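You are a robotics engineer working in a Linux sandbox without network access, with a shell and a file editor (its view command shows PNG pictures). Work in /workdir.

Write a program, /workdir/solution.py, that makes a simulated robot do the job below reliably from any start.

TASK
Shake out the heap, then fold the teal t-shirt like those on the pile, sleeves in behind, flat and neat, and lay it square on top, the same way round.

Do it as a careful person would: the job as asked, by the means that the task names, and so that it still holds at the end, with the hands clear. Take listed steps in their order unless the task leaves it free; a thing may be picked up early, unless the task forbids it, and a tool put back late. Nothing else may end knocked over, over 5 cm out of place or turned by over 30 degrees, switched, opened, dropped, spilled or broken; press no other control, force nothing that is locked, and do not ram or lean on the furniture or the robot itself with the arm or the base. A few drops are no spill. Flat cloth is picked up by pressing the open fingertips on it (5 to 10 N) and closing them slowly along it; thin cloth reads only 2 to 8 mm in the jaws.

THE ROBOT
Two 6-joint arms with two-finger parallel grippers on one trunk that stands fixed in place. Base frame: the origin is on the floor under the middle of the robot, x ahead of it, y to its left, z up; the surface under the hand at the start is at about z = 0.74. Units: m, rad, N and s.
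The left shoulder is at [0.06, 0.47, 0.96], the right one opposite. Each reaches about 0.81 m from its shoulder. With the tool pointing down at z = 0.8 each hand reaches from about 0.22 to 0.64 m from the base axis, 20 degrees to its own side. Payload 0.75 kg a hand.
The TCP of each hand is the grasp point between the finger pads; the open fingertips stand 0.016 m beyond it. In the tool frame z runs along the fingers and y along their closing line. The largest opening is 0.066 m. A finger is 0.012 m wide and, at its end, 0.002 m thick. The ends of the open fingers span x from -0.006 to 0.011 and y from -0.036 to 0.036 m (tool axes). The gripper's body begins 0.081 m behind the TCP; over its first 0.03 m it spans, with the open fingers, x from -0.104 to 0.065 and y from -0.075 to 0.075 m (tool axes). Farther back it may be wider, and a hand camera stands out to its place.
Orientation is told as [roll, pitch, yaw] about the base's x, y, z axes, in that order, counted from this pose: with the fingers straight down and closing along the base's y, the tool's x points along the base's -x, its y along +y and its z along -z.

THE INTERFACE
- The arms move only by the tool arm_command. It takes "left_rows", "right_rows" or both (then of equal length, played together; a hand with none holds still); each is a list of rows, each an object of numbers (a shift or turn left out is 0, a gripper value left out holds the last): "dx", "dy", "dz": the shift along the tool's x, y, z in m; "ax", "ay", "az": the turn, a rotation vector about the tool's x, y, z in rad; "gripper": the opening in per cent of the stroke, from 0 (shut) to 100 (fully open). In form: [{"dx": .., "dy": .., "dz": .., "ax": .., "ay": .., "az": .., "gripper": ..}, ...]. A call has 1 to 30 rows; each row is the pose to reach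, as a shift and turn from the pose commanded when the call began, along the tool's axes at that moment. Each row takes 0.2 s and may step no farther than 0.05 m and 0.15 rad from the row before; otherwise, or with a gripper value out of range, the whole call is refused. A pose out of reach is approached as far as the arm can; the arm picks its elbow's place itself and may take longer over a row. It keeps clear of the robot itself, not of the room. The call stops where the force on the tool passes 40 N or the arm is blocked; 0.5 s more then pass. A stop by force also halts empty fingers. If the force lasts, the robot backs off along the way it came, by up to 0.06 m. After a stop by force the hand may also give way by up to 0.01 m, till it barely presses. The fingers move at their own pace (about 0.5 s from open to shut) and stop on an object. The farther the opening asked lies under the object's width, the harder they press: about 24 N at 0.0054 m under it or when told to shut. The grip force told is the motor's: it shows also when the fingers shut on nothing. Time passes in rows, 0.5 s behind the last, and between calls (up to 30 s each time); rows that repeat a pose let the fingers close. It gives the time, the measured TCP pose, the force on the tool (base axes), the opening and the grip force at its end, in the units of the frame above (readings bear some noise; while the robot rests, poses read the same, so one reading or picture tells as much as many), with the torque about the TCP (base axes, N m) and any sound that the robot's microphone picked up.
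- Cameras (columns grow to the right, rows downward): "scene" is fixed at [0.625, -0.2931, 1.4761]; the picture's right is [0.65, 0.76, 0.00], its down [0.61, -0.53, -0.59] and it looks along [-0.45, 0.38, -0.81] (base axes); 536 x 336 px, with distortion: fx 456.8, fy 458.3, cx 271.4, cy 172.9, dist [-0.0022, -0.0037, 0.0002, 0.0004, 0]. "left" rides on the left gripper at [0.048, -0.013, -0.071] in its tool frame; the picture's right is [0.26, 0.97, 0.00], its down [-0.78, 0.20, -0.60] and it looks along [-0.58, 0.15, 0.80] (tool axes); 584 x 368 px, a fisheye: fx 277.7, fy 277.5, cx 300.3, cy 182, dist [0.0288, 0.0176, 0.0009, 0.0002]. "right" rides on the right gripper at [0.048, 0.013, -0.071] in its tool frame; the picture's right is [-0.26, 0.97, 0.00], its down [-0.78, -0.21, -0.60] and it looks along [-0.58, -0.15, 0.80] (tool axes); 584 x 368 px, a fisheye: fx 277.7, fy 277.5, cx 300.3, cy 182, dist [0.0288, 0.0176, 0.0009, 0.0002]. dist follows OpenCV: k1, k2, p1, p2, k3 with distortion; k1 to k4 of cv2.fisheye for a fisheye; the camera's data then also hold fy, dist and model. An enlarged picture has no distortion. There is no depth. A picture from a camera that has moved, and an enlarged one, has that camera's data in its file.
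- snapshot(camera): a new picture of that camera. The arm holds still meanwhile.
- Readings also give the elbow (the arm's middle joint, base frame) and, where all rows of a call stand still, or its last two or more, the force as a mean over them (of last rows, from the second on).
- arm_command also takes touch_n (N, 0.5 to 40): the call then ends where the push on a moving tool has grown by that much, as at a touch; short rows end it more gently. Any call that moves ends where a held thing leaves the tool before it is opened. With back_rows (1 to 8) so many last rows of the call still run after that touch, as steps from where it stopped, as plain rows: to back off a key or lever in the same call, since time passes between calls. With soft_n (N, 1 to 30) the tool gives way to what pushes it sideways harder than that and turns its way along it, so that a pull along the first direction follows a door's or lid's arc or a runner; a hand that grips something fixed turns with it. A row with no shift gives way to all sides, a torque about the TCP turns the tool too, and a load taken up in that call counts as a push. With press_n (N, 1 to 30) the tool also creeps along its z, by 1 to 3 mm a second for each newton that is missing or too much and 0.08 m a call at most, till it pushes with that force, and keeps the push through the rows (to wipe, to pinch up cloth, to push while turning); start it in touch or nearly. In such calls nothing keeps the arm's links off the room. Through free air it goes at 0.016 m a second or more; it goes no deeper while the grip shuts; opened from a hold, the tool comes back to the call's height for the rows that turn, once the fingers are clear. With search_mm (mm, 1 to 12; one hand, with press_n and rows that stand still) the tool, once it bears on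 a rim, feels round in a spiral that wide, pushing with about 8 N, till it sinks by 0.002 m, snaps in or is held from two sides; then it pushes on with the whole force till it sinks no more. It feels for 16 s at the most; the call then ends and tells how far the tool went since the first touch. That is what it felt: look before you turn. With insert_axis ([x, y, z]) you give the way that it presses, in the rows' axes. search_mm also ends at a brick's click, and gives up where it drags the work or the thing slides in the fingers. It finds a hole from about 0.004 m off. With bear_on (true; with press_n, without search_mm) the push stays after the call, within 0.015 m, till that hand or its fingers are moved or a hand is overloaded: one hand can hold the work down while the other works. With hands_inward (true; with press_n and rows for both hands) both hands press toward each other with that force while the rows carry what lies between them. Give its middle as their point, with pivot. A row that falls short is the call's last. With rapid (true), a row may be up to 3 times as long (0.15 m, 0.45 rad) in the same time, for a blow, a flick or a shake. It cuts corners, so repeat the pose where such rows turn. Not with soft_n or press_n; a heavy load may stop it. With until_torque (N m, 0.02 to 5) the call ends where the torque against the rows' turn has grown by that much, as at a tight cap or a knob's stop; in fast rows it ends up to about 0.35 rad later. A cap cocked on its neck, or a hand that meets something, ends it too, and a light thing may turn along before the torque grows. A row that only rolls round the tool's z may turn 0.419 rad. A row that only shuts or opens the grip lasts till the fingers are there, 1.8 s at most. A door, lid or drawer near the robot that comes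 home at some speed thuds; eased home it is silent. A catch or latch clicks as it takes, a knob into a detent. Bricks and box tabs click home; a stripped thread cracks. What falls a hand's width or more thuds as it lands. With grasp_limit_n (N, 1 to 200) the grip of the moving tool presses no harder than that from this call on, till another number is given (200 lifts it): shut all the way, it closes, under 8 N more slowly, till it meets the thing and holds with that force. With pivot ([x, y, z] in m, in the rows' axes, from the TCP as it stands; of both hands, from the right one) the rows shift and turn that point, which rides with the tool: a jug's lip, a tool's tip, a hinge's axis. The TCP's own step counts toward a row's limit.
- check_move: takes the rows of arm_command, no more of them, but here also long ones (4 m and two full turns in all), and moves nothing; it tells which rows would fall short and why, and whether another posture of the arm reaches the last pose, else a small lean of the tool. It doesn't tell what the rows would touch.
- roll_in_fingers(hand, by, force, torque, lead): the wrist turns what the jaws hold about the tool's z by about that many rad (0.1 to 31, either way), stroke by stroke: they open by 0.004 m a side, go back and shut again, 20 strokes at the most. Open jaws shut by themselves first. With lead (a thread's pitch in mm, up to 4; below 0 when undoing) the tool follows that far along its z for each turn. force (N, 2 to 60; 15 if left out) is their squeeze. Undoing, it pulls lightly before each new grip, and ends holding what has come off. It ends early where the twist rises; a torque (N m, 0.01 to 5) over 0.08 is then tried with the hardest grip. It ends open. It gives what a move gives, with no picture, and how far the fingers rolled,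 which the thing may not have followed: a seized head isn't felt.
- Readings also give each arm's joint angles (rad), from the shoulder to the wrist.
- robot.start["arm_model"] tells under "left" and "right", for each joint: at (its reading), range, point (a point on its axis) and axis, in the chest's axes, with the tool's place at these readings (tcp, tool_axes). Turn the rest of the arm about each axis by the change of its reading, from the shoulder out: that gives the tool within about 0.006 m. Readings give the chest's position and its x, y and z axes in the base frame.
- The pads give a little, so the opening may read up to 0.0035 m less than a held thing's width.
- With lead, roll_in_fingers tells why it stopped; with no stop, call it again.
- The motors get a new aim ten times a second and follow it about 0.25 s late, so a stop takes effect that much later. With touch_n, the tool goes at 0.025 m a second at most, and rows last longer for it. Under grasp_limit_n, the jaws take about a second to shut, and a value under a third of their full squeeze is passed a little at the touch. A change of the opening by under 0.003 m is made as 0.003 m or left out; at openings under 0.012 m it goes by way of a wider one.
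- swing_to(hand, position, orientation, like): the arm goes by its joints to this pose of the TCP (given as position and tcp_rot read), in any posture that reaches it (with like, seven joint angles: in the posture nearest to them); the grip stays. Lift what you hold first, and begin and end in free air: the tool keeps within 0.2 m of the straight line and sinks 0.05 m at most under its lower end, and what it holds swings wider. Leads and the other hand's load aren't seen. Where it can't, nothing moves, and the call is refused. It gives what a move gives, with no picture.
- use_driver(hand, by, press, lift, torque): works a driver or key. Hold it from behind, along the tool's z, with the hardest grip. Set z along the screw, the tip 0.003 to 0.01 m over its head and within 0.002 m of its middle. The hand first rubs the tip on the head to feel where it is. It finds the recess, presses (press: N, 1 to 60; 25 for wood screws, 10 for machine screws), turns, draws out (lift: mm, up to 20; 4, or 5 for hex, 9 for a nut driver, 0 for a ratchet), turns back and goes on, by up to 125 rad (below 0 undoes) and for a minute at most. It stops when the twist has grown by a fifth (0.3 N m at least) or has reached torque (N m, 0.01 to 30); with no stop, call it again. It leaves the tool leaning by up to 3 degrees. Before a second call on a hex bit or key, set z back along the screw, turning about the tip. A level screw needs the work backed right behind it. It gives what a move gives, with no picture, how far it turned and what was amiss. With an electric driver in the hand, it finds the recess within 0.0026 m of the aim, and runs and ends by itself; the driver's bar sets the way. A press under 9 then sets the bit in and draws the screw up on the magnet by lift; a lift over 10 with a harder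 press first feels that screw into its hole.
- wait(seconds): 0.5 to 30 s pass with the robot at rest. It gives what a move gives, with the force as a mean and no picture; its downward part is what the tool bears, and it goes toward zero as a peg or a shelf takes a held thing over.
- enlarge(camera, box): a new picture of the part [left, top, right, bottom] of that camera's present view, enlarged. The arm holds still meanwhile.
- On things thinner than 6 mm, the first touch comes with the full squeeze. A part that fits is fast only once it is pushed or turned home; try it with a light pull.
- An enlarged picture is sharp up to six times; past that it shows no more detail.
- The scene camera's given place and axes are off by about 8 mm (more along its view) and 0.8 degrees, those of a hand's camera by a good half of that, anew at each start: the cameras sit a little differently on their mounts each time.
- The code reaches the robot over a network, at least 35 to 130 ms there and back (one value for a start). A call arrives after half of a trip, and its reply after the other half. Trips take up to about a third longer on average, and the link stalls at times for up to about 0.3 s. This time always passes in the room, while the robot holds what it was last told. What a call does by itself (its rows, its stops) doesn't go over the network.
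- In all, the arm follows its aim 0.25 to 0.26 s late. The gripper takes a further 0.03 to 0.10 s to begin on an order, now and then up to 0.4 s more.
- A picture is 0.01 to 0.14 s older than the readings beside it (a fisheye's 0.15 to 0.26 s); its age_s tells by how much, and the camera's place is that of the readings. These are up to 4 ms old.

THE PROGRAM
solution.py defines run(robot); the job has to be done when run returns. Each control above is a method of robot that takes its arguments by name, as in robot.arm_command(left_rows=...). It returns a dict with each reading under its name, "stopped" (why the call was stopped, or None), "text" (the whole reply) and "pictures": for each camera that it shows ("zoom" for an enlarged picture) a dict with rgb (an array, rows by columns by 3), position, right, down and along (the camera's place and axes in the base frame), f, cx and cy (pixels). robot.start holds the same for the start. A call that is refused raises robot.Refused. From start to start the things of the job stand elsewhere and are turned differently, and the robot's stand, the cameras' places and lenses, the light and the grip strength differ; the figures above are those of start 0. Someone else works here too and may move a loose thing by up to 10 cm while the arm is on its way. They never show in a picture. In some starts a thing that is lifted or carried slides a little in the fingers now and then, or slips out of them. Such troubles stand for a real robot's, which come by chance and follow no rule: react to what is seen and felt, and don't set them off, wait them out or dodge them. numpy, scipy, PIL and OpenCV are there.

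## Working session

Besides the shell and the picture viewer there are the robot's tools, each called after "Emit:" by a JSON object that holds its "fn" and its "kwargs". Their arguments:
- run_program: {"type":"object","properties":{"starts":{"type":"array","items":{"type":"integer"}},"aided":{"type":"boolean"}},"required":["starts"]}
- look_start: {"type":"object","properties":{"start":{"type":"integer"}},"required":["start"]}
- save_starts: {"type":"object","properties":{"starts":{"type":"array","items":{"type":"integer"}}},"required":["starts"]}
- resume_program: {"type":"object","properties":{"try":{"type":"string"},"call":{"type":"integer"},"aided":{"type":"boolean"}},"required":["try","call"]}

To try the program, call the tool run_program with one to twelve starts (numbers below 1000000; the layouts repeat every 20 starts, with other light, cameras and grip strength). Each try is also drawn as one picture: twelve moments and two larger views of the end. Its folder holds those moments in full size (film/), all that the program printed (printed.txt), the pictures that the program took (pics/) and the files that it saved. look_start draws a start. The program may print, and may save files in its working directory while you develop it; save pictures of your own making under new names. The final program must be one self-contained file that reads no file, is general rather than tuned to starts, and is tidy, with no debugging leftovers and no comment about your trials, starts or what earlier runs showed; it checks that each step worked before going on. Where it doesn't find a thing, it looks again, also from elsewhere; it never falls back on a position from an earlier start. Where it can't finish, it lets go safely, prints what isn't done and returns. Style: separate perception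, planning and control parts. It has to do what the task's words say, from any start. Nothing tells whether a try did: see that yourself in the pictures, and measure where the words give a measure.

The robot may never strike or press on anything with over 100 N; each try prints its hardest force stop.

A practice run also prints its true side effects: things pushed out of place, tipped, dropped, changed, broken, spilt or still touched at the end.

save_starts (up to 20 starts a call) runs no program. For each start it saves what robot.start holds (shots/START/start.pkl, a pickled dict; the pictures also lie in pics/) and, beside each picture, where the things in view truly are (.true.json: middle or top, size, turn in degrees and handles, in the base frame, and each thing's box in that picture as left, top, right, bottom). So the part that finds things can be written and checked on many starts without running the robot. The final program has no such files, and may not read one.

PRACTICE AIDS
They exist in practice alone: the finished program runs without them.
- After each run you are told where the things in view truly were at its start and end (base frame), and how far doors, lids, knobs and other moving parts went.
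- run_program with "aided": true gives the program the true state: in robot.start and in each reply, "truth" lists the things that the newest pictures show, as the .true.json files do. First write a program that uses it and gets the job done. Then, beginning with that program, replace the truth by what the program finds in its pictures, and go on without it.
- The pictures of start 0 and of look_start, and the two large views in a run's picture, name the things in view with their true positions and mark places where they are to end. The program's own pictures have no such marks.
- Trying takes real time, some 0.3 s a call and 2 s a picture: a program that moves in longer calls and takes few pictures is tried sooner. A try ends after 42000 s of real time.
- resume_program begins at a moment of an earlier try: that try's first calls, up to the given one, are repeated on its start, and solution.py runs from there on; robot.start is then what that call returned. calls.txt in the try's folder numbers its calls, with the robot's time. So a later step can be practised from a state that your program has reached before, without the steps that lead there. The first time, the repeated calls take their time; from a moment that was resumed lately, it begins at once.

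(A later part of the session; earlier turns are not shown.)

```bash
cd /workdir && cat src/30_plan.py
```

```text
# ======================================================================================
# Planning
# ======================================================================================

TABLE_EDGE = 0.235  # no hand works nearer to the robot than this
HANGS = {"ends": 0.29, "shoulders": 0.375, "hem": 0.415}  # how far the shirt hangs from each hold
SPANS = {"ends": 0.53, "shoulders": 0.262, "hem": 0.285}  # how far apart the hands may hold it
OUTER = {"left": 1, "right": -1}  # each hand's own side, as the robot faces
FLANK_GRIP = {1: -0.375, -1: -0.35}  # where along the shirt each flank is taken
FLANK_PAST = 0.012  # how far past its mirror image a flank is led, as cloth springs back
CUFF_PAST = {1: (0.033, 0.02), -1: (0.05, 0.001)}  # the same for each cuff: toward the collar, and across
PAT_FORCE = 9.0  # N


def parked(hand):
    return np.array([0.3, 0.45 * OUTER[hand], 1.12]), tool_axes(0.0)


def distance_from_shoulder(hand, point):
    return float(np.linalg.norm(np.asarray(point)[:2] - LINKAGE[hand].shoulder[:2]))


def outward(hand, point):
    return heading(np.asarray(point)[:2] - LINKAGE[hand].shoulder[:2])


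def pinch_pose(hand, point, yaw, height=0.0):
    """(yaw, axes) that reach the point with both fingertips level, as near to yaw as can be, or None."""
    tip, leans = above(point, height), np.arange(0.0, 0.76, 0.05)
    choices = [(abs(turn) + 0.6 * abs(lean), yaw + turn, lean)
               for turn in np.arange(-1.5, 1.51, 0.15) for lean in np.append(leans, -leans[1:14])]
    for _, turned, lean in sorted(choices):
        axes = tool_axes(turned, lean)
        wrist = tip - axes[:, 2] * Linkage.HAND
        if wrist[0] > TABLE_EDGE and LINKAGE[hand].reaches(tip - 0.008 * UP, axes):
            return turned, axes
    return None


def grip_for_turn(hand, start, end, turn):
    """The pinch at start that can be turned and set down at end with the least twist and strain."""
    def cost(grip):
        last = pinch_pose(hand, end, grip[0] + turn) or (outward(hand, end), TOOL_DOWN)
        wrists = np.array([grip[0] - outward(hand, start), last[0] - outward(hand, end)])
        leans = np.arccos(np.clip([-grip[1][2, 2], -last[1][2, 2]], -1, 1))
        return abs(last[0] - grip[0] - turn) + 0.3 * leans.sum() + 0.12 * wrists @ wrists

    grips = (pinch_pose(hand, start, outward(hand, start) + yaw) for yaw in np.arange(-1.8, 1.9, 0.3))
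    return min(filter(None, grips), key=cost, default=None)


def can_pinch(hand, point, pile):
    return (point[0] > TABLE_EDGE + 0.008 and distance_from_shoulder(hand, point) < 0.716
            and pile.clearance(point) > 0.024)


def pinchable_near(hand, point, cloth, pile, within):
    """The spot of cloth nearest to the point that the hand can pinch, or None."""
    spots = cloth.grid.xy[cloth.depth > 0.008][::3]
    spots = np.vstack([point, spots[np.linalg.norm(spots - point, axis=1) < within]])
    return next((spot for spot in spots[np.argsort(np.linalg.norm(spots - point, axis=1))]
                 if can_pinch(hand, spot, pile)), None)


def free_lane(pile):
    """How far to the left the table is free of the pile."""
    return float(np.clip(pile.corners()[:, 1].min() - 0.035, 0.05, 0.15))


def choose_site(pile):
    """Where to spread the shirt, collar to the robot: in reach, clear of the pile, turned like it."""
    left_edge = resample(-np.array([[0.06, 0.18], [0.113, 0.234], [0.19, 0.19], [0.2, 0.16], [0.43, 0.15]]), 0.01)

    def cost(site):
        reach = max(distance_from_shoulder(hand, site.world([-0.385, -0.05 * OUTER[hand]])) for hand in HANDS)
        room = pile.clearance(site.world(left_edge)).min()
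        turn = wrap(site.angle - np.pi)
        return (30 * max(0, reach - 0.715) + 10 * max(0, 0.028 - room) + reach
                + 0.2 * abs(turn - 0.4 * pile.angle) + 0.5 * turn ** 2)

    return min((Frame((TABLE_EDGE + 0.05 * abs(turn), y), np.pi + turn) for y in np.arange(-0.2, 0.05, 0.005)
                for turn in np.arange(-0.3, 0.31, 0.02)), key=cost)


def facing(points):
    """The heading of one who holds the two points, the left one in the left hand."""
    return wrap(heading(points["left"] - points["right"]) - np.pi / 2)


def line_points(centre, angle, span):
    return {hand: np.asarray(centre) + OUTER[hand] * span / 2 * normal(direction(angle)) for hand in HANDS}


class Lay:
    """A two-handed lay: where to take the shirt, and where the line between the hands comes down.

    The hands end facing angle; they come down forward (lead 1) or backward (lead -1), the shirt trailing.
    """

    def __init__(self, hold, points, centre, angle, lead):
        self.hold, self.points, self.centre, self.angle, self.lead = hold, points, np.array(centre), angle, lead
        self.first_angle = facing(points)
        self.collar = None if hold == "ends" else angle + (0 if (hold, lead) == ("shoulders", 1) else np.pi)
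        self.span = float(np.linalg.norm(points["left"] - points["right"]))
        ends = line_points(centre, angle, self.span)
        self.grips = {hand: grip_for_turn(hand, points[hand], ends[hand], angle - self.first_angle) for hand in HANDS}

    def poses(self, centre, angle, height):
        return {hand: (above(point, height), tool_axes(self.grips[hand][0] + angle - self.first_angle))
                for hand, point in line_points(centre, angle, self.span).items()}

    def lift(self):
        """Waypoints from the table to where the shirt hangs free."""
        start = np.mean(list(self.points.values()), 0)
        hang = np.array([0.43, np.clip(self.centre[1], -0.2, -0.06)])
        turn = float(np.clip(self.angle, -0.6, 0.6)) - self.first_angle
        top = max(HANGS[self.hold], 0.36) + 0.09
        return [self.poses(start + share * (hang - start), self.first_angle + share * turn, height)
                for share, height in ((0.05, 0.06), (0.55, 0.62 * top), (1.0, top))]

    def descent(self):
        """Waypoints that set the free end on the table and roll the shirt out from there."""
        way, hang = self.lead * direction(self.angle), HANGS[self.hold]
        run = next((run for run in np.arange(hang - 0.035, 0.15, -0.01) if all(
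            distance_from_shoulder(hand, point) < 0.735
            for hand, point in line_points(self.centre - way * run, self.angle, self.span).items())), 0.15)
        return [self.poses(self.centre - way * back, self.angle, height) for back, height in (
            (run, hang + 0.035), (run, hang - 0.012), (run - 0.06, hang - 0.085), (0.015, 0.03))]

    def landing(self):
        """Where and how each hand sets its grip down."""
        ends = {}
        for hand, point in line_points(self.centre, self.angle, self.span).items():
            yaw = self.grips[hand][0] + self.angle - self.first_angle
            ends[hand] = point, (pinch_pose(hand, point, yaw) or (yaw, tool_axes(yaw)))[1]
        return ends

    def left_at(self):
        """Where the grips come to lie, left and right of the way that the hands came down."""
        return [line_points(self.centre, self.angle, self.span)[hand] for hand in HANDS[::self.lead]]


def share_out(places, left_side, cloth, pile):
    """Gives each hand one of two places (left and right of the shirt's heading), or None if it can't be."""
    points = {hand: pinchable_near(hand, places[SIDES.index(left_side * OUTER[hand])], cloth, pile, 0.025)
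              for hand in HANDS}
    if any(point is None for point in points.values()) or abs(facing(points)) > 1.9:
        return None
    return points


def plan_lay(shirt, pile, last, repeated):
    """The lay after the last one that brings the shirt nearer to lying face down at the site, or None.

    repeated tells that the last lay was the second in a row with its hold.
    """
    site, cloth, held = choose_site(pile), shirt.cloth, last and last.hold
    angle = wrap(site.angle - np.pi)
    proper = 1 if shirt.face_up else -1  # the side that the left hand holds to lay it out as wanted
    if (shirt.hem_is_straight() and not repeated) if held == "hem" else shirt.shows_hem:
        points = share_out(shirt.flat.hem, proper, cloth, pile)
        if points and abs(facing(points)) < 1.2:
            return Lay("hem", points, site.world([-0.415, 0]), angle, 1)
    if not (shirt.lies_flat or (shirt.shows_yoke and held != "shoulders")):
        if held != "ends" or not shirt.hem_corners:
            return None
        shares = (share_out(shirt.hem_corners, side, cloth, pile) for side in SIDES)
        points = min(filter(None, shares), key=lambda points: abs(facing(points)), default=None)
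        return points and Lay("hem", points, site.world([-0.415, 0]), angle, 1)
    if shirt.shows_yoke:
        shoulders = shirt.yoke.shoulders
    elif held == "shoulders":
        shoulders = [cloth.edge_grip(point) for point in last.left_at()]
    else:
        shoulders = shirt.flat.shoulders
    forward, backward = (site.world([-0.4, 0]), angle, 1), (site.world([-0.05, 0]), angle, -1)
    if points := share_out(shoulders, proper, cloth, pile):
        return Lay("shoulders", points, *(forward if shirt.face_up else backward))
    if points := share_out(shoulders, -proper, cloth, pile):
        if facing(points) < -1.1:
            return Lay("shoulders", points, *(backward if shirt.face_up else forward))
        return Lay("shoulders", points, (0.4, min(free_lane(pile) - 0.05, 0.04)), 1.5, 1)  # to change hands there
    return None


def plan_diagonal(cloth, head, pile):
    """The lay by both ends of a shirt that was drawn out long from its head, or None if it is too short."""
    tail = cloth.farthest_from(head)
    head = cloth.farthest_from(tail)
    points = {hand: pinchable_near(hand, cloth.edge_grip(end), cloth, pile, 0.025)
              for hand, end in zip(HANDS, (tail, head))}
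    if np.linalg.norm(tail - head) < 0.38 or any(point is None for point in points.values()):
        return None
    return Lay("ends", points, (0.55, free_lane(pile) - 0.24), 0.0, 1)


def plan_hang(cloth, held, pile):
    """Up to three tips to hang the shirt from, the best first: sharp ones, away from where it was held."""
    tips = list(cloth.tips())
    if len(held) == 1:
        far = np.linalg.norm(cloth.farthest_from(held[0]) - held[0])
        tips.sort(key=lambda tip: np.linalg.norm(tip - held[0]) < far - 0.03)
    tips.sort(key=lambda tip: any(np.linalg.norm(tip - point) < 0.08 for point in held))
    return [point for point in map(cloth.edge_grip, tips) if can_pinch("right", point, pile)][:3]


class Stroke:
    """One hand pinches the cloth, leads it through (point, height) waypoints and combs it as it lets go."""

    def __init__(self, hand, start, frame, waypoints, comb=0.0):
        self.hand, self.start, self.waypoints, self.comb = hand, start, waypoints, comb
        self.end, self.last = waypoints[-1]
        first = pinch_pose(hand, start, wrap(frame.angle, np.pi))
        final = first and pinch_pose(hand, self.end, first[0], self.last + 0.01)
        if final is None:
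            raise Trouble("a side of the shirt is out of reach")
        self.axes = first[1], final[1]

    def over(self):
        def axes_at(point):
            share = min(1, np.linalg.norm(point - self.start) / (np.linalg.norm(self.end - self.start) + 1e-6))
            return self.axes[0] @ rot_about(share * rot_vector(self.axes[0].T @ self.axes[1]))

        return [(above(point, height), axes_at(point)) for point, height in self.waypoints]

    def off(self):
        way = unit(self.end - self.start)
        return [(above(self.end + way * run, height), self.axes[1]) for run, height in (
            (0.003, self.last - 0.002), (self.comb + 0.005, self.last - 0.003), (self.comb + 0.01, 0.08))]


def low_arc(start, end, top, last):
    """Waypoints that roll an edge over, low above the cloth."""
    length = np.linalg.norm(end - start)
    return [(start + unit(end - start) * run, height) for run, height in (
        (0.007, 0.02), (min(0.03, 0.25 * length), 0.8 * top), (min(0.065, 0.5 * length), top),
        (length - min(0.035, 0.25 * length), 0.85 * top), (length - 0.005, last))]


def hand_for(side):
    """The hand for a side of the shirt whose collar points to the robot."""
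    return "right" if side == 1 else "left"


def side_grip(cloth, side, point, pile):
    spot = pinchable_near(hand_for(side), point, cloth, pile, 0.03)
    if spot is None:
        raise Trouble("a side of the shirt is out of reach")
    return spot


def cuff_corner(cloth, frame, side):
    """The outermost corner of a sleeve."""
    local = frame.local(cloth.outline)
    return cloth.outline[np.argmax(np.where(np.abs(local[:, 0] + 0.11) < 0.065, local @ [0.36, side], -1))]


def plan_trail(cloth, frame, side, pile):
    """Lifts a shoulder till its sleeve hangs free and brings it down inward: the sleeve trails out straight."""
    start = side_grip(cloth, side, cloth.edge_grip(frame.world([-0.05, 0.145 * side]), 0.01), pile)
    path = [(-0.065, 0.133, 0.03), (-0.09, 0.133, 0.1), (-0.078, 0.087, 0.055), (-0.065, 0.055, 0.025)]
    return Stroke(hand_for(side), start, frame,
                  [(frame.world([ahead, left * side]), height) for ahead, left, height in path])


def plan_pull(cloth, frame, side, pile):
    """Draws a trailed sleeve out to its place by the cuff."""
    start = side_grip(cloth, side, cloth.edge_grip(cuff_corner(cloth, frame, side), 0.008), pile)
    end = frame.world([-0.105, 0.217 * side])
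    return Stroke(hand_for(side), start, frame, [(start + share * (end - start), height) for share, height in (
        (0.1, 0.02), (0.4, 0.025), (0.8, 0.018), (1.0, 0.012))])


def plan_flank(cloth, frame, side, pile):
    """Rolls the lower flank of one side onto the back, as near to the hem as the hand reaches."""
    for ahead in np.arange(FLANK_GRIP[side], -0.28, 0.005):
        edges = cloth.edges(frame, ahead - 0.005, ahead + 0.005)
        middle, left = (edges[1] + edges[-1]) / 2, edges[side] - 0.008 * side
        start, end = frame.world([[ahead, left], [ahead, 2 * middle + side * (pile.width - FLANK_PAST) - left]])
        if distance_from_shoulder(hand_for(side), end) < 0.73:
            with contextlib.suppress(Trouble):
                return Stroke(hand_for(side), start, frame, low_arc(start, end, 0.04, 0.015), 0.006)
    raise Trouble("a side of the shirt is out of reach")


def plan_sleeve(cloth, frame, side, pile):
    """Rolls the shoulder and sleeve of one side onto the back."""
    start = side_grip(cloth, side, cloth.edge_grip(cuff_corner(cloth, frame, side), 0.011), pile)
    ahead, left = frame.local(start)
    onward, across = CUFF_PAST[side]
    end = frame.world([ahead + onward, side * (pile.width - across) - left])
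    return Stroke(hand_for(side), start, frame, low_arc(start, end, 0.06, 0.025), 0.022)


class Strip(Frame):
    """The shirt with both sides folded in: its middle line, from the collar, and its widths."""

    LENGTH = 0.425
    PLACES = {"shoulders": (-0.06, -0.11), "middle": (-0.19, -0.25), "hem": (-0.35, -0.4)}

    def __init__(self, cloth, flat):
        self.edges = {name: cloth.edges(flat, *place) for name, place in self.PLACES.items()}
        self.widths = {name: edges[1] - edges[-1] for name, edges in self.edges.items()}
        slope, offset = np.polyfit([np.mean(place) for place in self.PLACES.values()],
                                   [(edges[1] + edges[-1]) / 2 for edges in self.edges.values()], 1)
        ahead = flat.local(cloth.outline)[:, 0]
        self.length = float(np.ptp(ahead))
        curled = np.clip(0.75 * (self.LENGTH - self.length), 0.0, 0.012)  # how much of the collar doesn't lie out flat
        super().__init__(flat.world([ahead.max() + curled, offset]), flat.angle + np.arctan(slope))


class Halving:
    """Both hands pinch the shoulders with the sleeves that lie on them, and lay them over on the hem."""

    OPENING = 0.045  # wide enough for the pleat to take in all layers
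    GRIP, END = 0.072, 0.294  # how far from the collar's first place the hands take hold, and let go
    DRIFT = 0.006  # how far the shoulders slide to the robot's left as they are let go

    def __init__(self, cloth, strip):
        self.strip = strip
        edges, turn = cloth.edges(strip, -self.GRIP - 0.018, -self.GRIP), wrap(strip.angle - np.pi)
        self.middle, self.half = (edges[1] + edges[-1]) / 2, max((edges[1] - edges[-1]) / 2 - 0.024, 0.061)
        # On their way up the hands draw the strip within easy reach and bring the shoulders to its middle.
        self.shift = np.array([max(0.0, strip.origin[0] - TABLE_EDGE - 0.015), self.DRIFT - self.middle])
        # The wrists lean away from each other, and from the robot's own body.
        self.axes = {hand: tool_axes(-OUTER[hand] * (np.pi / 2 + max(0.2, -OUTER[hand] * turn)), 0.5) for hand in HANDS}

    def pose(self, hand, back, height, progress, spread):
        """The pose so far from the collar's first place, so high, and so far through the fold."""
        point = np.array([-back, self.middle - OUTER[hand] * (self.half + spread)])
        return above(self.strip.world(point + self.shift * [min(3 * progress, 1), progress]), height), self.axes[hand]

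    def poses(self, keys):
        return {hand: [self.pose(hand, *key, 0.007) for key in keys] for hand in HANDS}

    def approach(self):
        return {hand: self.pose(hand, 0.11, 0.14, 0.0, 0.04) for hand in HANDS}

    def grips(self):
        return {hand: (self.pose(hand, self.GRIP, 0.0, 0.0, 0.0)[0][:2], self.axes[hand]) for hand in HANDS}

    def up(self):
        return self.poses([(0.078, 0.03, 0.0), (0.075, 0.083, 0.2), (0.067, 0.173, 0.35)])

    def over(self):
        return self.poses([(0.137, 0.16, 0.5), (self.END - 0.075, 0.094, 0.65), (self.END - 0.023, 0.042, 0.85),
                           (self.END, 0.035, 1.0)])

    def off(self):
        """The opening fingers comb the shoulders forward."""
        return self.poses([(self.END + 0.003, 0.032, 1.0), (self.END + 0.055, 0.03, 1.0), (self.END + 0.06, 0.09, 1.0)])

    def away(self):
        return {hand: self.pose(hand, 0.28, 0.2, 0.0, 0.1) for hand in HANDS}


def plan_sweep(packet, height):
    """The hand, and its poses, to sweep the collar forward and smooth with the open fingers."""
    hand = min(HANDS, key=lambda hand: distance_from_shoulder(hand, packet.world([0.13, 0])))
    return hand, [(above(packet.world([run - packet.length / 2, 0]), rise), tool_axes(packet.angle, 0.3))
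                  for run, rise in ((0.065, 0.09), (0.075, height), (0.24, height), (0.24, 0.09))]


def clamp_axes(hand, toward, tilt):
    """Fingers toward a heading, tilted from the vertical, one jaw over the other."""
    return rot_z(toward) @ rot_y(-tilt) @ rot_z(OUTER[hand] * np.pi / 2) @ TOOL_DOWN


class Carry:
    """Both hands clamp the shoulders with the hem under them, let the fold hang and lay it on the pile."""

    OPENING, DEPTH = 0.055, 0.038
    TILT = {"left": 0.55, "right": 0.78}
    TWIST = 0.04  # how far the shirt turns to the left as it comes down

    def __init__(self, packet, pile, farther=0.0):
        self.packet, self.pile, self.top = packet, pile, pile.height + 0.01
        # The longer the upper half, the farther behind the collar the hem ends.
        back = min(0.062 + 2 * max(0.0, packet.length - 0.222) + farther, 0.09)
        ahead, self.hang = packet.length / 2 - back, packet.length - back
        edges = packet.cloth.edges(packet, ahead - 0.03, ahead)
        self.held = {hand: np.array([ahead, edges[OUTER[hand]] - OUTER[hand] * self.DEPTH]) for hand in HANDS}
        self.toward = {"left": min(-1.3, -1.15 - pile.angle), "right": float(np.clip(1.2 - pile.angle, 0.85, 1.3))}

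    def jaws(self, hand, short, height, opening):
        """The pose with the lower fingertip so far short of where it is to hold, and so high."""
        toward, tilt = self.toward[hand], self.TILT[hand]
        middle = self.held[hand] + direction(toward) * (opening / 2 * np.cos(tilt) - short)
        return (above(self.packet.world(middle), height + opening / 2 * np.sin(tilt)),
                clamp_axes(hand, self.packet.angle + toward, tilt))

    def closing(self, hand, height, widths):
        """Poses in which the lower finger goes on under the cloth while the upper one comes straight down."""
        return [self.jaws(hand, min(0.018, max(width - 0.006, 0) * np.cos(self.TILT[hand])), height, max(width, 0.008))
                for width in widths]

    def pose(self, hand, frame, back, height, roll):
        """The pose for the shirt lying in the frame, drawn back and up, the jaws rolled to keep the collar up."""
        tip = above(frame.world(self.held[hand] + [-back, 0.005 * OUTER[hand]]), height)
        return tip, clamp_axes(hand, frame.angle + self.toward[hand], 0.8) @ rot_z(OUTER[hand] * roll)

    def lift(self):
        return {hand: [self.pose(hand, self.packet, *key) for key in (
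            (0.004, 0.03, 0.1), (0.04, 0.1, 0.3), (0.09, self.top + self.hang + 0.02, 0.4))] for hand in HANDS}

    def above_pile(self, keys):
        target = Frame(self.pile.world([-0.002, 0]), self.pile.angle - self.TWIST)
        return {hand: [self.pose(hand, target, back, self.top + rise, roll) for back, rise, roll in keys]
                for hand in HANDS}

    def across(self):
        return self.above_pile([(self.hang - 0.025, self.hang + 0.02, 0.4)])

    def descent(self):
        return self.above_pile([(self.hang - 0.025, self.hang - 0.02, 0.4), (0.085, 0.105, 0.4), (0.035, 0.058, 0.35),
                                (0.004, 0.03, 0.275), (0.0, 0.016, 0.1)])

    def in_reach(self):
        """Whether the right hand can go all the way with its wrist still bent."""
        linkage = LINKAGE["right"]
        poses = [(tip, linkage.lean_to_reach(tip, axes)) for tip, axes in self.descent()["right"][::2]]
        return all(linkage.reaches(*pose) and linkage.inverse(*pose)[4] > 0.25 for pose in poses)


def withdrawal(tip, axes):
    """Waypoints that draw the opening jaws out from the side of a folded shirt."""
    back = -unit(axes[:, 2] * [1, 1, 0])
    return [(tip + back * run + UP * rise, axes)
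            for run, rise in ((0, 0.002), (0.002, 0.003), (0.04, 0.012), (0.08, 0.07))]


def plan_pats(pile):
    """For each pat of the left hand on the shirt on the pile, the pose over it and the one that presses."""
    axes, pats = tool_axes(pile.angle), []
    for row, ahead in enumerate(np.linspace(0.032, -0.068, 4)):
        for left in (0.052, 0.0, -0.052)[::(-1) ** row]:
            point = pile.world([ahead, left])
            pressing = 0.014 - PAT_FORCE * LINKAGE["left"].give(point)
            pats.append([(above(point, pile.height + rise), axes) for rise in (0.062, pressing)])
    return pats


class Push:
    """The open fingertips of one hand slide the pile square to one of its sides, by its lowest shirt."""

    HEIGHT = 0.007

    def __init__(self, pile, shift, loaded, margin=0.0):
        self.shift, way = shift @ pile.axes, unit(shift @ pile.axes)
        contact = pile.origin - way * (np.abs(unit(shift)) @ [pile.length, pile.width] / 2 + 0.016)
        self.start, self.end = contact - 0.02 * way, contact + self.shift
        self.length = float(np.linalg.norm(self.end - self.start))
        self.moved = pile.placed(pile.origin + self.shift)
        leans = (0.45, 0.3, 0.15, 0.0) if loaded else (0.1, 0.0, -0.2)  # away from a shirt on the pile
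        choices = [(hand, tool_axes(heading(way) + turn, lean * np.cos(turn)))
                   for lean in leans for hand in HANDS for turn in (0, np.pi)]
        self.hand, self.axes = next((choice for choice in choices if self.can_stand(*choice, margin)), (None, None))

    def can_stand(self, hand, axes, margin):
        linkage, tips = LINKAGE[hand], [above(point, 0.0) for point in (self.start, self.end)]
        return all(linkage.reaches(tip, axes) and abs(linkage.inverse(tip, axes)[5]) < 2.3
                   and (tip - axes[:, 2] * Linkage.HAND)[0] > TABLE_EDGE - 0.01 + margin for tip in tips)

    def pose(self, run, height):
        return above(self.start + run * unit(self.shift), height), self.axes


def pushes_for(pile, shift, loaded, margin=0.0):
    """The pushes along and across that shift the pile; one that no hand can make has no hand."""
    pushes = []
    for part in np.diag(shift) if loaded else np.diag(shift)[::-1]:
        if np.linalg.norm(part) > 0.012:
            pushes.append(Push(pile, part, loaded, margin))
            pile = pushes[-1].moved if pushes[-1].hand else pile
    return pushes


def plan_push(packet, pile):
    """The next of the least pushes that bring the pile in reach of both hands and that can be undone.

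    None if the pile is in reach.
    """
    def shifted(shift):
        return pile.placed(pile.world(shift))

    if Carry(packet, pile).in_reach():
        return None
    runs = np.append(0, np.arange(0.015, 0.13, 0.005))
    shifts = sorted((-np.array(pair) for pair in itertools.product(runs, runs) if any(pair)),
                    key=lambda shift: 0.03 * np.count_nonzero(shift) - shift.sum())
    for room, spare, margin in ((0.045, 0.006, 0.025), (0.03, 0.0, 0.01)):
        for shift in shifts:
            if (shifted(shift).clearance(packet.cloth.outline).min() > room
                    and Carry(packet, shifted(shift - spare * unit(shift))).in_reach()):
                pushes = pushes_for(pile, shift, False) + pushes_for(shifted(shift), -shift, True, margin)
                if all(push.hand for push in pushes):
                    return pushes[0]
    raise Trouble("the pile is out of reach")


def plan_push_back(pile, home):
    """The next push that brings the pile back to its place, or None."""
    shift = pile.local(home)
    return next((push for push in pushes_for(pile, shift * (np.abs(shift) > 0.02), True) if push.hand), None)
```

```bash
cd /workdir && cat src/40_control.py
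```

```text
# ======================================================================================
# Control
# ======================================================================================

FRICTION_LAG = np.array([0.0034, 0.0107, 0.0075, 0.002, 0.001, 0.006])
STROKE = 0.066


class Arm:
    """What is known of one arm: its calibration, its readings and its last command."""

    def __init__(self, hand):
        self.hand = hand
        self.linkage = LINKAGE[hand]
        self.offsets = np.zeros(6)  # true joint angles less the readings
        self.mount = np.zeros(6)  # turn and shift of the camera on its mount
        self.lag = np.zeros(6)  # how far the joints trail their aim
        self.joints = self.width = self.force = None
        self.command = None  # the commanded pose, in the terms of the readings
        self.sure = False  # whether the command is known rather than guessed
        self.goal = None  # the true pose that the command stands for

    def read(self, reply):
        self.joints = np.array(reply[self.hand + "_joint angles"])[Linkage.JOINTS]
        self.width = reply[self.hand + "_width"]
        self.force = np.array(reply[self.hand + "_wrist_force"])

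    def pose(self):
        return self.linkage.forward(self.joints + self.offsets)

    def tip(self):
        return self.pose()[0]

    def guess_command(self):
        self.command = self.linkage.forward(self.joints - self.linkage.sag(self.joints) + self.lag)
        self.goal = self.pose()

    def commands_for(self, poses):
        """Commands that take the true fingertips through the poses, allowing for sag and friction."""
        previous, commands = self.linkage.inverse(*self.goal), []
        for pose in poses:
            q = self.linkage.inverse(*pose)
            self.lag = np.clip(self.lag + q - previous, -FRICTION_LAG, FRICTION_LAG)
            previous = q
            commands.append(self.linkage.forward(q - self.offsets - self.linkage.sag(q) + self.lag))
        return commands


def step_between(a, b):
    """Shift of the TCP and turn from the pose a to the pose b, along the axes of a."""
    shift = b[0] - a[0] - TIP * (b[1][:, 2] - a[1][:, 2])
    return a[1].T @ shift, rot_vector(a[1].T @ b[1])


def row_between(a, b):
    return dict(zip(("dx", "dy", "dz", "ax", "ay", "az"), map(float, np.concatenate(step_between(a, b)))))


def pose_between(a, b, share):
    return a[0] + share * (b[0] - a[0]), a[1] @ rot_about(share * step_between(a, b)[1])


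def sample_paths(arms, paths, speed, turn_rate):
    """Poses, one a row, that lead the fingertips of the hands through their waypoints in step.

    A waypoint is (fingertip position, tool axes); axes of None keep those before.
    """
    fine = {}
    for hand, waypoints in paths.items():
        tip, axes = arms[hand].goal
        fine[hand] = [(tip, axes)]
        for next_tip, next_axes in waypoints:
            next_axes = axes if next_axes is None else next_axes
            turn = rot_vector(axes.T @ next_axes)
            for share in np.linspace(0, 1, 13 if len(waypoints) < 6 else 5)[1:]:
                point = tip + share * (next_tip - tip)
                fine[hand].append((point, LINKAGE[hand].lean_to_reach(point, axes @ rot_about(turn * share))))
            tip, axes = np.asarray(next_tip, float), next_axes
    cost = np.max([[max(np.linalg.norm(b[0] - a[0]) / speed,
                        np.linalg.norm(rot_vector(a[1].T @ b[1])) / turn_rate)
                    for a, b in zip(poses, poses[1:])] for poses in fine.values()], axis=0)
    clock = np.append(0, np.cumsum(cost + 1e-9))
    count = max(1, int(np.ceil(clock[-1] / 0.2)))
    places = np.interp(np.arange(1, count + 1) / count * clock[-1], clock, np.arange(len(clock)))
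    spans = np.minimum(places.astype(int), len(clock) - 2)
    return {hand: [pose_between(poses[i], poses[i + 1], place - i) for i, place in zip(spans, places)]
            for hand, poses in fine.items()}


class Body:
    """Moves the hands in true base coordinates."""

    def __init__(self, robot):
        self.robot = robot
        self.arms = {hand: Arm(hand) for hand in HANDS}
        self.read(robot.start)
        for arm in self.arms.values():
            arm.guess_command()

    def read(self, reply):
        for arm in self.arms.values():
            arm.read(reply)

    def send(self, rows, **options):
        """Plays rows; tells whether they ran to their end."""
        try:
            reply = self.robot.arm_command(**{hand + "_rows": r for hand, r in rows.items()}, **options)
        except self.robot.Refused as refusal:
            raise Trouble("a move was refused") from refusal
        self.read(reply)
        whole = not reply["stopped"] and "as far as the arm can" not in reply["text"]
        exact = whole and "press_n" not in options
        for hand in rows:
            arm = self.arms[hand]
            if not (exact and arm.sure):
                arm.guess_command()
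            arm.sure = exact and (arm.sure or arm.tip()[2] > TABLE_Z + 0.015)
        return whole

    def play(self, poses, opening=None, rapid=False):
        """Takes the hands through the poses, one a row; a step too long for a row is split."""
        waiting = {hand: self.arms[hand].commands_for(path) for hand, path in poses.items()}
        longest = np.array([0.049, 0.147]) * (3 if rapid else 1)
        while any(waiting.values()):
            rows = {hand: [] for hand in poses}
            origins = {hand: self.arms[hand].command for hand in poses}
            for _ in range(30):
                if not any(waiting.values()):
                    break
                parts = int(np.ceil(1e-6 + max(
                    np.max(np.linalg.norm(step_between(self.arms[hand].command, queue[0]), axis=1) / longest)
                    for hand, queue in waiting.items())))
                for hand, queue in waiting.items():
                    arm = self.arms[hand]
                    arm.command = queue.pop(0) if parts == 1 else pose_between(arm.command, queue[0], 1 / parts)
                    rows[hand].append(row_between(origins[hand], arm.command))
            for hand in poses:
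                self.arms[hand].goal = poses[hand][-1]
                if opening and hand in opening:
                    rows[hand][0]["gripper"] = 100 * opening[hand] / STROKE
            if not self.send(rows, **({"rapid": True} if rapid else {})):
                raise Trouble("an arm was stopped on its way")

    def move(self, paths, speed=0.2, opening=None, rest=0):
        """Leads the fingertips through waypoints, both hands in step, and rests for some rows."""
        rapid = speed > 0.22
        poses = sample_paths(self.arms, paths, speed, 1.9 if rapid else 0.64)
        self.play({hand: path + [path[-1]] * rest for hand, path in poses.items()}, opening, rapid)

    def travel(self, goals, opening=None, rest=0):
        """Brisk move of empty hands, each by its joints to one pose, never lower than its ends."""
        paths = {}
        for hand, (tip, axes) in goals.items():
            linkage, start = LINKAGE[hand], self.arms[hand].goal
            ends = linkage.inverse(*start), linkage.inverse(tip, linkage.lean_to_reach(tip, axes))
            paths[hand] = [linkage.forward(q) for q in np.linspace(*ends, 9)[1:]]
            for point, _ in paths[hand]:
                point[2] = max(point[2], min(tip[2], start[0][2]))
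        self.move(paths, 0.5, opening, rest)

    def grip(self, hands, width, **options):
        self.send({hand: [{"gripper": 100 * width / STROKE}] for hand in hands}, **options)

    def play_gripping(self, poses, widths):
        """Takes the hands through a few close poses, one a row, each with its own opening."""
        rows = {}
        for hand, path in poses.items():
            arm = self.arms[hand]
            path = [(tip, arm.linkage.lean_to_reach(tip, axes)) for tip, axes in path]
            commands = arm.commands_for(path)
            rows[hand] = [dict(row_between(arm.command, command), gripper=100 * width / STROKE)
                          for command, width in zip(commands, widths)]
            arm.command, arm.goal = commands[-1], path[-1]
        self.send(rows)

    def bend_elbows(self):
        """Swings back an arm whose elbow has passed through the straight."""
        for hand, arm in self.arms.items():
            if arm.joints[2] < 0.35:
                tip, axes = parked(hand)
                with contextlib.suppress(self.robot.Refused):
                    self.read(self.robot.swing_to(
                        hand=hand, position=(tip + TIP * UP).tolist(), orientation=[0.0, 0.0, 0.0],
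                        like=np.insert(arm.linkage.inverse(tip, axes), 2, 0.0).tolist()))
                arm.sure = False
                arm.guess_command()

    def picture(self, hand, box=None):
        arm = self.arms[hand]
        if box:
            view = View(hand, arm.joints, self.robot.enlarge(camera=hand, box=box)["pictures"]["zoom"])
        else:
            view = View(hand, arm.joints, self.robot.snapshot(camera=hand)["pictures"][hand])
        view.place(arm.offsets, arm.mount)
        return view
```

```bash
cd /workdir && cat src/45_hands.py src/50_job.py
```

```text
class Eyes:
    """Takes the pictures and keeps track of the pile."""

    POSTURES = np.array([
        [0.70, 0.32, 0.86, 0.10, 1.87, 0.66], [0.23, -0.34, 1.33, 0.37, 1.85, 1.88],
        [0.72, 0.50, 1.16, -0.44, 1.21, 2.50], [0.48, 0.62, 1.00, 0.69, 1.43, -0.11],
        [0.95, 0.30, 1.50, -0.46, 0.90, -0.78], [0.57, 0.27, 1.32, 0.00, 1.30, -2.31],
        [0.34, -0.09, 1.80, -0.38, 0.92, -2.00], [0.10, 0.00, 1.40, 0.00, 1.60, -0.60]])
    OVERLOOK = {"left": np.array([0.475, -0.158, 0.866, 0.736, 1.536, 2.192]),
                "right": np.array([0.672, -0.209, 0.859, 0.451, 1.609, 2.305])}

    def __init__(self, body):
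        self.body, self.clear, self.pile = body, {}, None

    def calibrate(self):
        """Finds how the arms and their cameras truly stand, from views of the table; tells if that worked."""
        body, views = self.body, []
        body.travel({hand: parked(hand) for hand in HANDS})
        for hand in HANDS:
            own = []
            for joints in [self.OVERLOOK[hand], *self.POSTURES]:
                body.travel({hand: LINKAGE[hand].forward(joints)}, rest=3)
                own.append(body.picture(hand))
            body.travel({hand: parked(hand)})
            self.clear[hand] = clear_of_fingers(own)
            for view in own:
                view.clear = self.clear[hand]
            views += own
        errors, agreeing = calibrate(views)
        for hand, arm in body.arms.items():
            arm.offsets, arm.mount = errors[hand]
            arm.goal = arm.pose()
        return agreeing > 0.6

    def overlook(self, swing=0.0):
        """Both hands rise for a view of the whole table."""
        self.body.travel({hand: LINKAGE[hand].forward(self.OVERLOOK[hand] + [swing, 0, 0, 0, 0, 0]) for hand in HANDS},
                         {hand: STROKE for hand in HANDS}, rest=2)
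        views = [self.body.picture(hand) for hand in HANDS]
        for view in views:
            view.clear = self.clear[view.hand]
        return views

    def close_up(self, views, outline, height, pile=None):
        """Enlarged views of what lies within the outline, and the cloth that they show."""
        low, high = outline.min(0) - 0.025, outline.max(0) + 0.025
        corners = np.array([above((x, y), height) for x in (low[0], high[0]) for y in (low[1], high[1])])
        enlarged = [self.body.picture(view.hand, view.box_around(corners)) for view in views]
        for close, wide in zip(enlarged, views):
            close.share_clear(wide)
        return enlarged, find_cloth(enlarged, Grid((low[0], high[0]), (low[1], high[1]), 0.001), height, pile)

    def look(self, height=0.004):
        """Close views of the shirt and the cloth in them; looks from elsewhere if it doesn't show."""
        for swing in (0.0, 0.25, -0.25):
            views = self.overlook(swing)
            self.pile = find_pile(views, self.pile) or self.pile
            rough = self.pile and find_cloth(views, TABLE, height, self.pile)
            if rough:
                views, cloth = self.close_up(views, rough.outline, height, self.pile)
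                if cloth:
                    return views, cloth
        raise Trouble("the shirt or the pile is not to be seen")

    def sees_shirt_on_table(self):
        cloth = find_cloth(self.overlook(), TABLE, 0.015, self.pile)
        return bool(cloth) and self.pile.clearance(cloth.centre) > 0.07

    def look_at_packet(self, collar_way):
        """The folded shirt as it lies on the table."""
        return Packet(*self.look(0.02), collar_way, 0.02)

    def look_at_pile(self):
        """The shirt as it lies on the pile."""
        height = self.pile.height + 0.022
        for swing in (0.0, 0.25, -0.25):
            views, cloth = self.close_up(self.overlook(swing), self.pile.corners(0.05), height)
            if cloth:
                return Packet(views, cloth, self.pile.axes[0], height)
        raise Trouble("the pile is not to be seen")


class Hands:
    """Handles cloth."""

    SQUEEZE, PRESS = 25, 8.0  # N
    OPENING = 0.033  # before a pinch
    EMPTY = 0.0007  # jaws that read less hold nothing
    THIN = 0.0052  # jaws that read less hold a single tip of the shirt
    LAYERS = 0.0043  # jaws that read more hold all layers of a folded side

    def __init__(self, body):
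        self.body = body

    def empty(self, hands):
        return [hand for hand in hands if self.body.arms[hand].width < self.EMPTY]

    def check_held(self, hands):
        if self.empty(hands):
            raise Trouble("the cloth is not in the fingers")

    def touch_down(self, grips, thickness):
        """Lowers the fingertips at their (point, axes) till each bears on the cloth with some newtons."""
        gives = {hand: LINKAGE[hand].give(point) for hand, (point, _) in grips.items()}
        heights = {hand: thickness - 5 * give for hand, give in gives.items()}
        for _ in range(4):
            self.body.move({hand: [(above(grips[hand][0], height), grips[hand][1])]
                            for hand, height in heights.items()}, 0.15)
            missing = {hand: self.PRESS - self.body.arms[hand].force[2] for hand in heights}
            heights = {hand: height - min(0.001 + missing[hand] * gives[hand], 0.009)
                       for hand, height in heights.items() if missing[hand] > 3.5}
            if not heights:
                return

    def pinch(self, grips, middle, thickness=0.003, opening=OPENING):
        """Presses the open fingertips on the cloth and shuts them slowly; a hand that misses tries again, wider."""
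        for wider in (0.0, 0.01, 0.017):
            self.body.travel({hand: (above(point, 0.055 + thickness), axes) for hand, (point, axes) in grips.items()},
                             {hand: opening + wider for hand in grips})
            self.touch_down(grips, thickness)
            self.body.grip(grips, 0.0, grasp_limit_n=self.SQUEEZE)
            grips = {hand: (grips[hand][0] + 0.008 * unit(middle - grips[hand][0]), grips[hand][1])
                     for hand in self.empty(grips)}
            if not grips:
                return
        raise Trouble("the cloth could not be pinched")

    def open_on_table(self, hands):
        """Undoes a pinch: the fingertips open along the table and smooth out the pleat."""
        poses = {hand: self.body.arms[hand].goal for hand in hands}
        self.body.play_gripping({hand: [(tip - 0.0011 * UP * (row % 2), axes) for row in range(1, 5)]
                                 for hand, (tip, axes) in poses.items()}, np.linspace(0.01, self.OPENING + 0.003, 4))
        self.body.move({hand: [(above(tip, 0.08), axes)] for hand, (tip, axes) in poses.items()})

    def set_down(self, grips):
        self.touch_down(grips, 0.002)
        self.open_on_table(grips)

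    def shake(self, hands, stroke, times):
        poses = {}
        for hand in hands:
            tip, axes = self.body.arms[hand].goal
            poses[hand] = [(tip - UP * drop, LINKAGE[hand].lean_to_reach(tip - UP * drop, axes))
                           for drop in [stroke, stroke, 0, 0] * times]
        self.body.play(poses, rapid=True)

    def stretch(self, most):
        """Draws the hands apart till the cloth between them is taut; gives their distance."""
        arms = self.body.arms
        apart = unit((arms["left"].goal[0] - arms["right"].goal[0]) * [1, 1, 0])
        self.body.play({hand: [(arm.goal[0] + 0.008 * OUTER[hand] * apart, arm.goal[1])] * 2
                        for hand, arm in arms.items()})
        self.body.send({hand: [row_between(arm.command, (arm.command[0] + OUTER[hand] * apart * way, arm.command[1]))
                               for way in np.linspace(0, most / 2, 5)[1:]] for hand, arm in arms.items()}, touch_n=4)
        for arm in arms.values():
            arm.guess_command()
        self.check_held(HANDS)
        return float(np.linalg.norm(arms["left"].tip() - arms["right"].tip()))

    def take_tip(self, points, middle):
        """The right hand pinches the first of the points where the cloth is thin, else the last."""
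        for point in points:
            self.pinch({"right": (point, pinch_pose("right", point, outward("right", point))[1])}, middle, 0.005)
            if self.body.arms["right"].width < self.THIN or point is points[-1]:
                return
            self.open_on_table(["right"])

    def hang_out(self):
        """The right hand lifts what it holds, shakes it and draws it out long; gives where it lets go."""
        def pose(x, y, height):
            return above((x, y), height), tool_axes(outward("right", (x, y)))

        start, end = self.body.arms["right"].goal[0][:2], np.array([0.42, -0.505])
        self.body.move({"right": [pose(*(start + [0.42, -0.1]) / 2, 0.3), pose(0.42, -0.1, 0.66)]}, 0.4)
        self.shake(["right"], 0.1, 2)
        self.check_held(["right"])
        self.body.move({"right": [pose(0.42, 0.0, 0.56), pose(0.42, -0.28, 0.23), pose(0.42, -0.5, 0.025)]}, 0.3)
        self.set_down({"right": (end, pose(*end, 0)[1])})
        return end

    def take(self, lay, middle):
        self.pinch({hand: (point, lay.grips[hand][1]) for hand, point in lay.points.items()}, middle)

    def lay_out(self, lay):
        """Both hands lift what they hold, stretch and shake it and lay it out."""
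        def follow(waypoints, speed, rest=0):
            self.body.move({hand: [poses[hand] for poses in waypoints] for hand in HANDS}, speed, rest=rest)

        lay.span = min(lay.span, 0.42 if lay.hold == "ends" else 0.23)
        follow(lay.lift(), 0.35, rest=1)
        lay.span = min(self.stretch(min(SPANS[lay.hold] - lay.span - 0.008, 0.1)) - 0.005, SPANS[lay.hold])
        self.shake(HANDS, 0.07, 1 if lay.hold == "hem" else 2)
        follow(lay.descent(), 0.3)
        self.check_held(HANDS)
        self.set_down(lay.landing())

    def lead(self, strokes, middle):
        self.pinch({stroke.hand: (stroke.start, stroke.axes[0]) for stroke in strokes}, middle)
        self.body.move({stroke.hand: stroke.over() for stroke in strokes}, 0.15, rest=1)
        self.check_held([stroke.hand for stroke in strokes])

    def pull(self, strokes, middle):
        self.lead(strokes, middle)
        self.set_down({stroke.hand: (stroke.end, stroke.axes[1]) for stroke in strokes})

    def roll(self, stroke, middle):
        hand = stroke.hand
        self.lead([stroke], middle)
        self.body.move({hand: stroke.off()}, 0.08, {hand: 0.025})
        self.body.travel({hand: (above((0.4, 0.3 * OUTER[hand]), 0.21), tool_axes(0.0))})

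    def halve(self, halving, middle):
        self.body.travel(halving.approach())
        self.pinch(halving.grips(), middle, 0.011, halving.OPENING)
        self.body.move(halving.up(), 0.15, rest=1)
        self.body.move(halving.over(), 0.15, rest=1)
        self.check_held(HANDS)
        self.body.move(halving.off(), 0.08, {hand: 0.025 for hand in HANDS})
        self.body.travel(halving.away())

    def sweep(self, hand, poses):
        self.body.travel({hand: poses[0]}, {hand: STROKE})
        self.body.move({hand: poses[1:]}, 0.1)

    def clamp(self, carry):
        """Slides the lower fingers under the folded shirt's sides and shuts the jaws; tells if all layers are in."""
        wide, arms = carry.OPENING, self.body.arms
        self.body.travel({hand: carry.jaws(hand, 0.052, 0.07, wide) for hand in HANDS}, {hand: wide for hand in HANDS})
        beside = {hand: carry.jaws(hand, 0.052, 0.0, wide) for hand in HANDS}
        self.touch_down({hand: (tip[:2], axes) for hand, (tip, axes) in beside.items()}, 0.018)
        levels = {hand: arms[hand].goal[0][2] - tip[2] + LINKAGE[hand].give(tip[:2]) * max(0, arms[hand].force[2] - 3.5)
                  for hand, (tip, _) in beside.items()}
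        self.body.move({hand: [carry.jaws(hand, short, levels[hand], wide) for short in (0.05, 0.018)]
                        for hand in HANDS}, 0.1)
        widths = [0.045, 0.036, 0.028, 0.02, 0.012, 0.0]
        self.body.play_gripping({hand: carry.closing(hand, levels[hand], widths) for hand in HANDS}, widths)
        if max(arm.width for arm in arms.values()) > 0.01:
            self.body.grip(HANDS, 0.0)
        return all(self.LAYERS < arm.width < 0.015 for arm in arms.values())

    def unclamp(self):
        self.body.move({hand: withdrawal(*arm.goal) for hand, arm in self.body.arms.items()}, 0.08,
                       {hand: 0.035 for hand in HANDS})

    def carry(self, carry):
        self.body.move(carry.lift(), 0.15)
        self.body.move(carry.across(), 0.15, rest=3)
        self.check_held(HANDS)
        self.body.move(carry.descent(), 0.1, rest=1)
        self.unclamp()

    def pat(self, pats):
        self.body.travel({"left": pats[0][0], "right": parked("right")}, {"left": 0.026})
        for (last, _), (over, pressing) in zip(pats[:1] + pats, pats):
            self.body.move({"left": [last, over, pressing]})
        self.body.move({"left": [over]})

    def take_off(self, packet):
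        """The left hand lifts the shirt straight off the pile and lets it down on the table."""
        grip = pinch_pose("left", packet.origin, outward("left", packet.origin))
        if grip is None:
            raise Trouble("the pile is out of reach")
        self.pinch({"left": (packet.origin, grip[1])}, packet.origin, packet.height)
        self.body.move({"left": [(above(packet.origin, 0.5), None)]}, 0.15)
        far, end = np.array([0.4, -0.16]), np.array([0.42, -0.03])
        axes = tool_axes(outward("left", end))
        self.body.move({"left": [(above(far, 0.42), axes), (above(far, 0.2), axes), (above(end, 0.06), axes)]})
        self.body.move({"left": [(above(end, height), axes) for height in (0.05, 0.2)]}, 0.1, {"left": STROKE})

    def push(self, push):
        """Pushes in short steps, with the fingertips kept just over the table."""
        hand, arm, level = push.hand, self.body.arms[push.hand], push.HEIGHT + 0.004
        self.body.travel({hand: push.pose(0.0, 0.14)}, {hand: STROKE})
        for start in (0.0, -0.015, -0.03):
            self.body.move({hand: [push.pose(start, height) for height in (0.08, level)]}, 0.15)
            if arm.force[2] < self.PRESS:
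                break
            self.body.move({hand: [push.pose(start, 0.08)]}, 0.15)
        else:
            raise Trouble("the fingers do not get down beside the pile")
        for run in np.linspace(start, push.length, 2 + int((push.length - start) / 0.03)):
            level -= np.clip(arm.tip()[2] - TABLE_Z - push.HEIGHT, -0.008, 0.012 * (arm.force[2] < self.PRESS))
            self.body.move({hand: [push.pose(run, level)]}, 0.07)
        self.body.move({hand: [push.pose(push.length - 0.02, 0.02), push.pose(push.length - 0.04, 0.14)]})

    def let_go(self):
        """Lowers whatever is held to the table, opens the fingers and lifts them clear."""
        arms = self.body.arms
        for arm in arms.values():
            arm.guess_command()
        holding = [hand for hand, arm in arms.items()
                   if self.EMPTY < arm.width < 0.02 and arm.tip()[2] > TABLE_Z + 0.12]
        if holding:
            middle = np.mean([arms[hand].tip() for hand in holding], 0)
            shift = above((0.45, -0.12), 0.1) - middle
            with contextlib.suppress(Trouble):
                if len(holding) == 1:
                    self.body.travel({hand: parked(hand) for hand in HANDS if hand not in holding})
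                self.body.move({hand: [(arms[hand].tip() + shift, None)] for hand in holding})
        with contextlib.suppress(Trouble):
            self.body.grip(HANDS, 0.04)
            self.body.bend_elbows()
            self.body.move({hand: [(arm.tip() + 0.08 * UP, None)] for hand, arm in arms.items()})


# ======================================================================================
# The job
# ======================================================================================

class Job:
    ATTEMPTS = 8
    SLACK = 0.005  # how much of the tolerance the first attempt keeps in hand for the way onto the pile

    def __init__(self, robot):
        self.body = Body(robot)
        self.eyes, self.hands = Eyes(self.body), Hands(self.body)
        self.home = None  # the pile as it lay before it was slid nearer
        self.carried = False  # whether the shirt may lie on the pile
        self.forget()

    def forget(self):
        self.held = []  # where the hands last let the shirt go
        self.hangs = 0  # how often in a row it hung from one hand
        self.lays = []  # the holds of the two-handed lays tried since then
        self.last = None  # the lay that left the shirt as it lies
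        self.pulls = 0  # how often its sleeves were drawn out since that lay

    def hang(self, cloth):
        points, hangs = plan_hang(cloth, self.held, self.eyes.pile), self.hangs
        self.forget()
        if not points:
            raise Trouble("the shirt is out of reach")
        self.hands.take_tip(points, cloth.centre)
        self.held, self.hangs = [self.hands.hang_out()], hangs + 1

    def lay(self, lay, cloth):
        self.lays.append(lay.hold)
        self.hands.take(lay, cloth.centre)
        self.held, self.hangs, self.last, self.pulls = [], 0, None, 0
        self.hands.lay_out(lay)
        self.held, self.last = lay.left_at(), lay

    def open_further(self, shirt):
        """One more lay or shake, as the way the shirt lies allows."""
        lay = None
        if (self.hangs or self.lays) and len(self.lays) < 12:
            lay = plan_lay(shirt, self.eyes.pile, self.last, self.lays[-2:-1] == self.lays[-1:])
            if lay is None and self.hangs >= 2 and len(self.held) == 1:
                lay = plan_diagonal(shirt.cloth, self.held[0], self.eyes.pile)
        if lay and all(lay.grips.values()):
            self.lay(lay, shirt.cloth)
        else:
            self.hang(shirt.cloth)

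    def draw_out_sleeves(self, shirt, sides):
        """Frees the sleeves that lie tucked under, then draws both cuffs apart."""
        self.pulls += 1
        cloth = shirt.cloth
        for side in sides:
            self.hands.roll(plan_trail(cloth, follow_side(cloth, shirt.flat, side), side, self.eyes.pile), cloth.centre)
            cloth = self.eyes.look(0.006)[1]
        self.hands.pull([plan_pull(cloth, shirt.flat, side, self.eyes.pile) for side in SIDES], cloth.centre)

    def lies_smooth(self, shirt):
        if not (self.last and self.last.hold == "hem"):
            return False
        if self.pulls:
            return shirt.is_smooth(edges=0.7, shoulders=0.5)
        return shirt.is_smooth(edges=0.85 if self.lays.count("hem") < 3 else 0.7)

    def spread(self):
        """Shakes the shirt out and lays it face down, collar to the robot, sleeves out; gives the look at it."""
        for _ in range(40):
            shirt = Shirt(*self.eyes.look(), self.last and self.last.collar)
            tucked = [side for side in SIDES if shirt.sleeve_out(side) < (0.8 if self.pulls < 2 else 0.6)]
            try:
                if not self.lies_smooth(shirt) or (tucked and self.pulls >= 3):
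                    self.open_further(shirt)
                elif tucked:
                    self.draw_out_sleeves(shirt, tucked)
                else:
                    return shirt
            except Trouble:
                self.hands.let_go()
        raise Trouble("the shirt does not lie flat")

    def fold_sides(self, shirt):
        """Folds the flanks and then the sleeves onto the back; gives the strip that this leaves."""
        cloth, frame = shirt.cloth, shirt.flat
        for side in SIDES:
            self.hands.roll(plan_flank(cloth, frame, side, self.eyes.pile), cloth.centre)
        for side in SIDES:
            cloth = self.eyes.look(0.008)[1]
            if side == SIDES[0]:
                frame = follow_collar(cloth, frame)
            self.hands.roll(plan_sleeve(cloth, frame, side, self.eyes.pile), cloth.centre)
        cloth = self.eyes.look(0.008)[1]
        return cloth, Strip(cloth, frame)

    def fold_in_half(self, cloth, strip):
        self.hands.halve(Halving(cloth, strip), cloth.centre)
        packet = self.eyes.look_at_packet(-strip.axes[0])
        for height in (0.027, 0.021):
            if not packet.is_smooth(-0.003):
                self.hands.sweep(*plan_sweep(packet, height))
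                packet = self.eyes.look_at_packet(-strip.axes[0])
        return packet

    def push(self, push):
        self.hands.push(push)
        self.eyes.pile = push.moved

    def bring_pile_in_reach(self, packet):
        for _ in range(6):
            push = plan_push(packet, self.eyes.pile)
            if push is None:
                return packet
            self.home = self.home or self.eyes.pile
            self.push(push)
            packet = self.eyes.look_at_packet(packet.axes[0])
        raise Trouble("the pile is out of reach")

    def put_pile_back(self):
        """Slides the pile, with what lies on it, to where it was found; gives the last look at its top."""
        top = self.eyes.look_at_pile()
        for _ in range(4):
            pile, before = self.eyes.pile, top
            push = self.home and plan_push_back(pile, self.home.origin)
            if push is None:
                break
            self.push(push)
            top = self.eyes.look_at_pile()
            seen = pile.placed(top.world(before.local(pile.origin)), top.angle - before.angle)
            if np.linalg.norm(seen.origin - push.moved.origin) < 0.04:
                self.eyes.pile = seen
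        if self.home and np.linalg.norm(self.eyes.pile.origin - self.home.origin) < 0.04:
            self.home = None
        return top

    def clamp(self, packet):
        for farther in (0.0, 0.013, 0.023):
            carry = Carry(packet, self.eyes.pile, farther)
            if self.hands.clamp(carry):
                return carry
            self.hands.unclamp()
            packet = self.eyes.look_at_packet(packet.axes[0])
        raise Trouble("the folded shirt could not be taken up")

    def stack(self, packet):
        """Lays the folded shirt on the pile; gives the look at it there."""
        carry = self.clamp(self.bring_pile_in_reach(packet))
        self.carried = True
        self.hands.carry(carry)
        self.hands.pat(plan_pats(self.eyes.pile))
        return self.put_pile_back()

    def unstack(self):
        """Takes the shirt off the pile if it got there."""
        for _ in range(3):
            self.carried = self.carried and not self.eyes.sees_shirt_on_table()
            if not self.carried:
                return
            self.hands.take_off(self.eyes.look_at_pile())
        raise Trouble("the shirt could not be taken off the pile")

    def attempt(self, slack, last):
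        """Folds the shirt and, if it is neat or this is the last attempt, stacks it; gives what is amiss."""
        self.unstack()
        self.forget()
        packet = self.fold_in_half(*self.fold_sides(self.spread()))
        faults = packet.faults(self.eyes.pile, slack)
        if faults and not last:
            return faults
        return self.stack(packet).faults(self.eyes.pile, self.SLACK, stacked=True)

    def recover(self):
        self.hands.let_go()
        if self.home:
            self.put_pile_back()

    def do(self):
        """Does the job, from the start again where it turns out badly; gives what is amiss in the end."""
        if not (self.eyes.calibrate() or self.eyes.calibrate()):
            raise Trouble("the cameras could not be calibrated")
        for count in range(self.ATTEMPTS):
            try:
                faults = self.attempt(self.SLACK * min(count / 4, 1), count == self.ATTEMPTS - 1)
            except Trouble as trouble:
                faults = [str(trouble)]
                self.recover()
            if not faults:
                break
        return faults + ["the pile is not back in its place"] * bool(self.home)


def run(robot):
    job = Job(robot)
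    try:
        faults = job.do()
    except Trouble as trouble:
        job.hands.let_go()
        faults = [str(trouble)]
    if faults:
        print(f"Not done: folding the shirt neatly onto the pile ({'; '.join(faults)}).")
    else:
        print("The shirt lies folded on the pile.")
```

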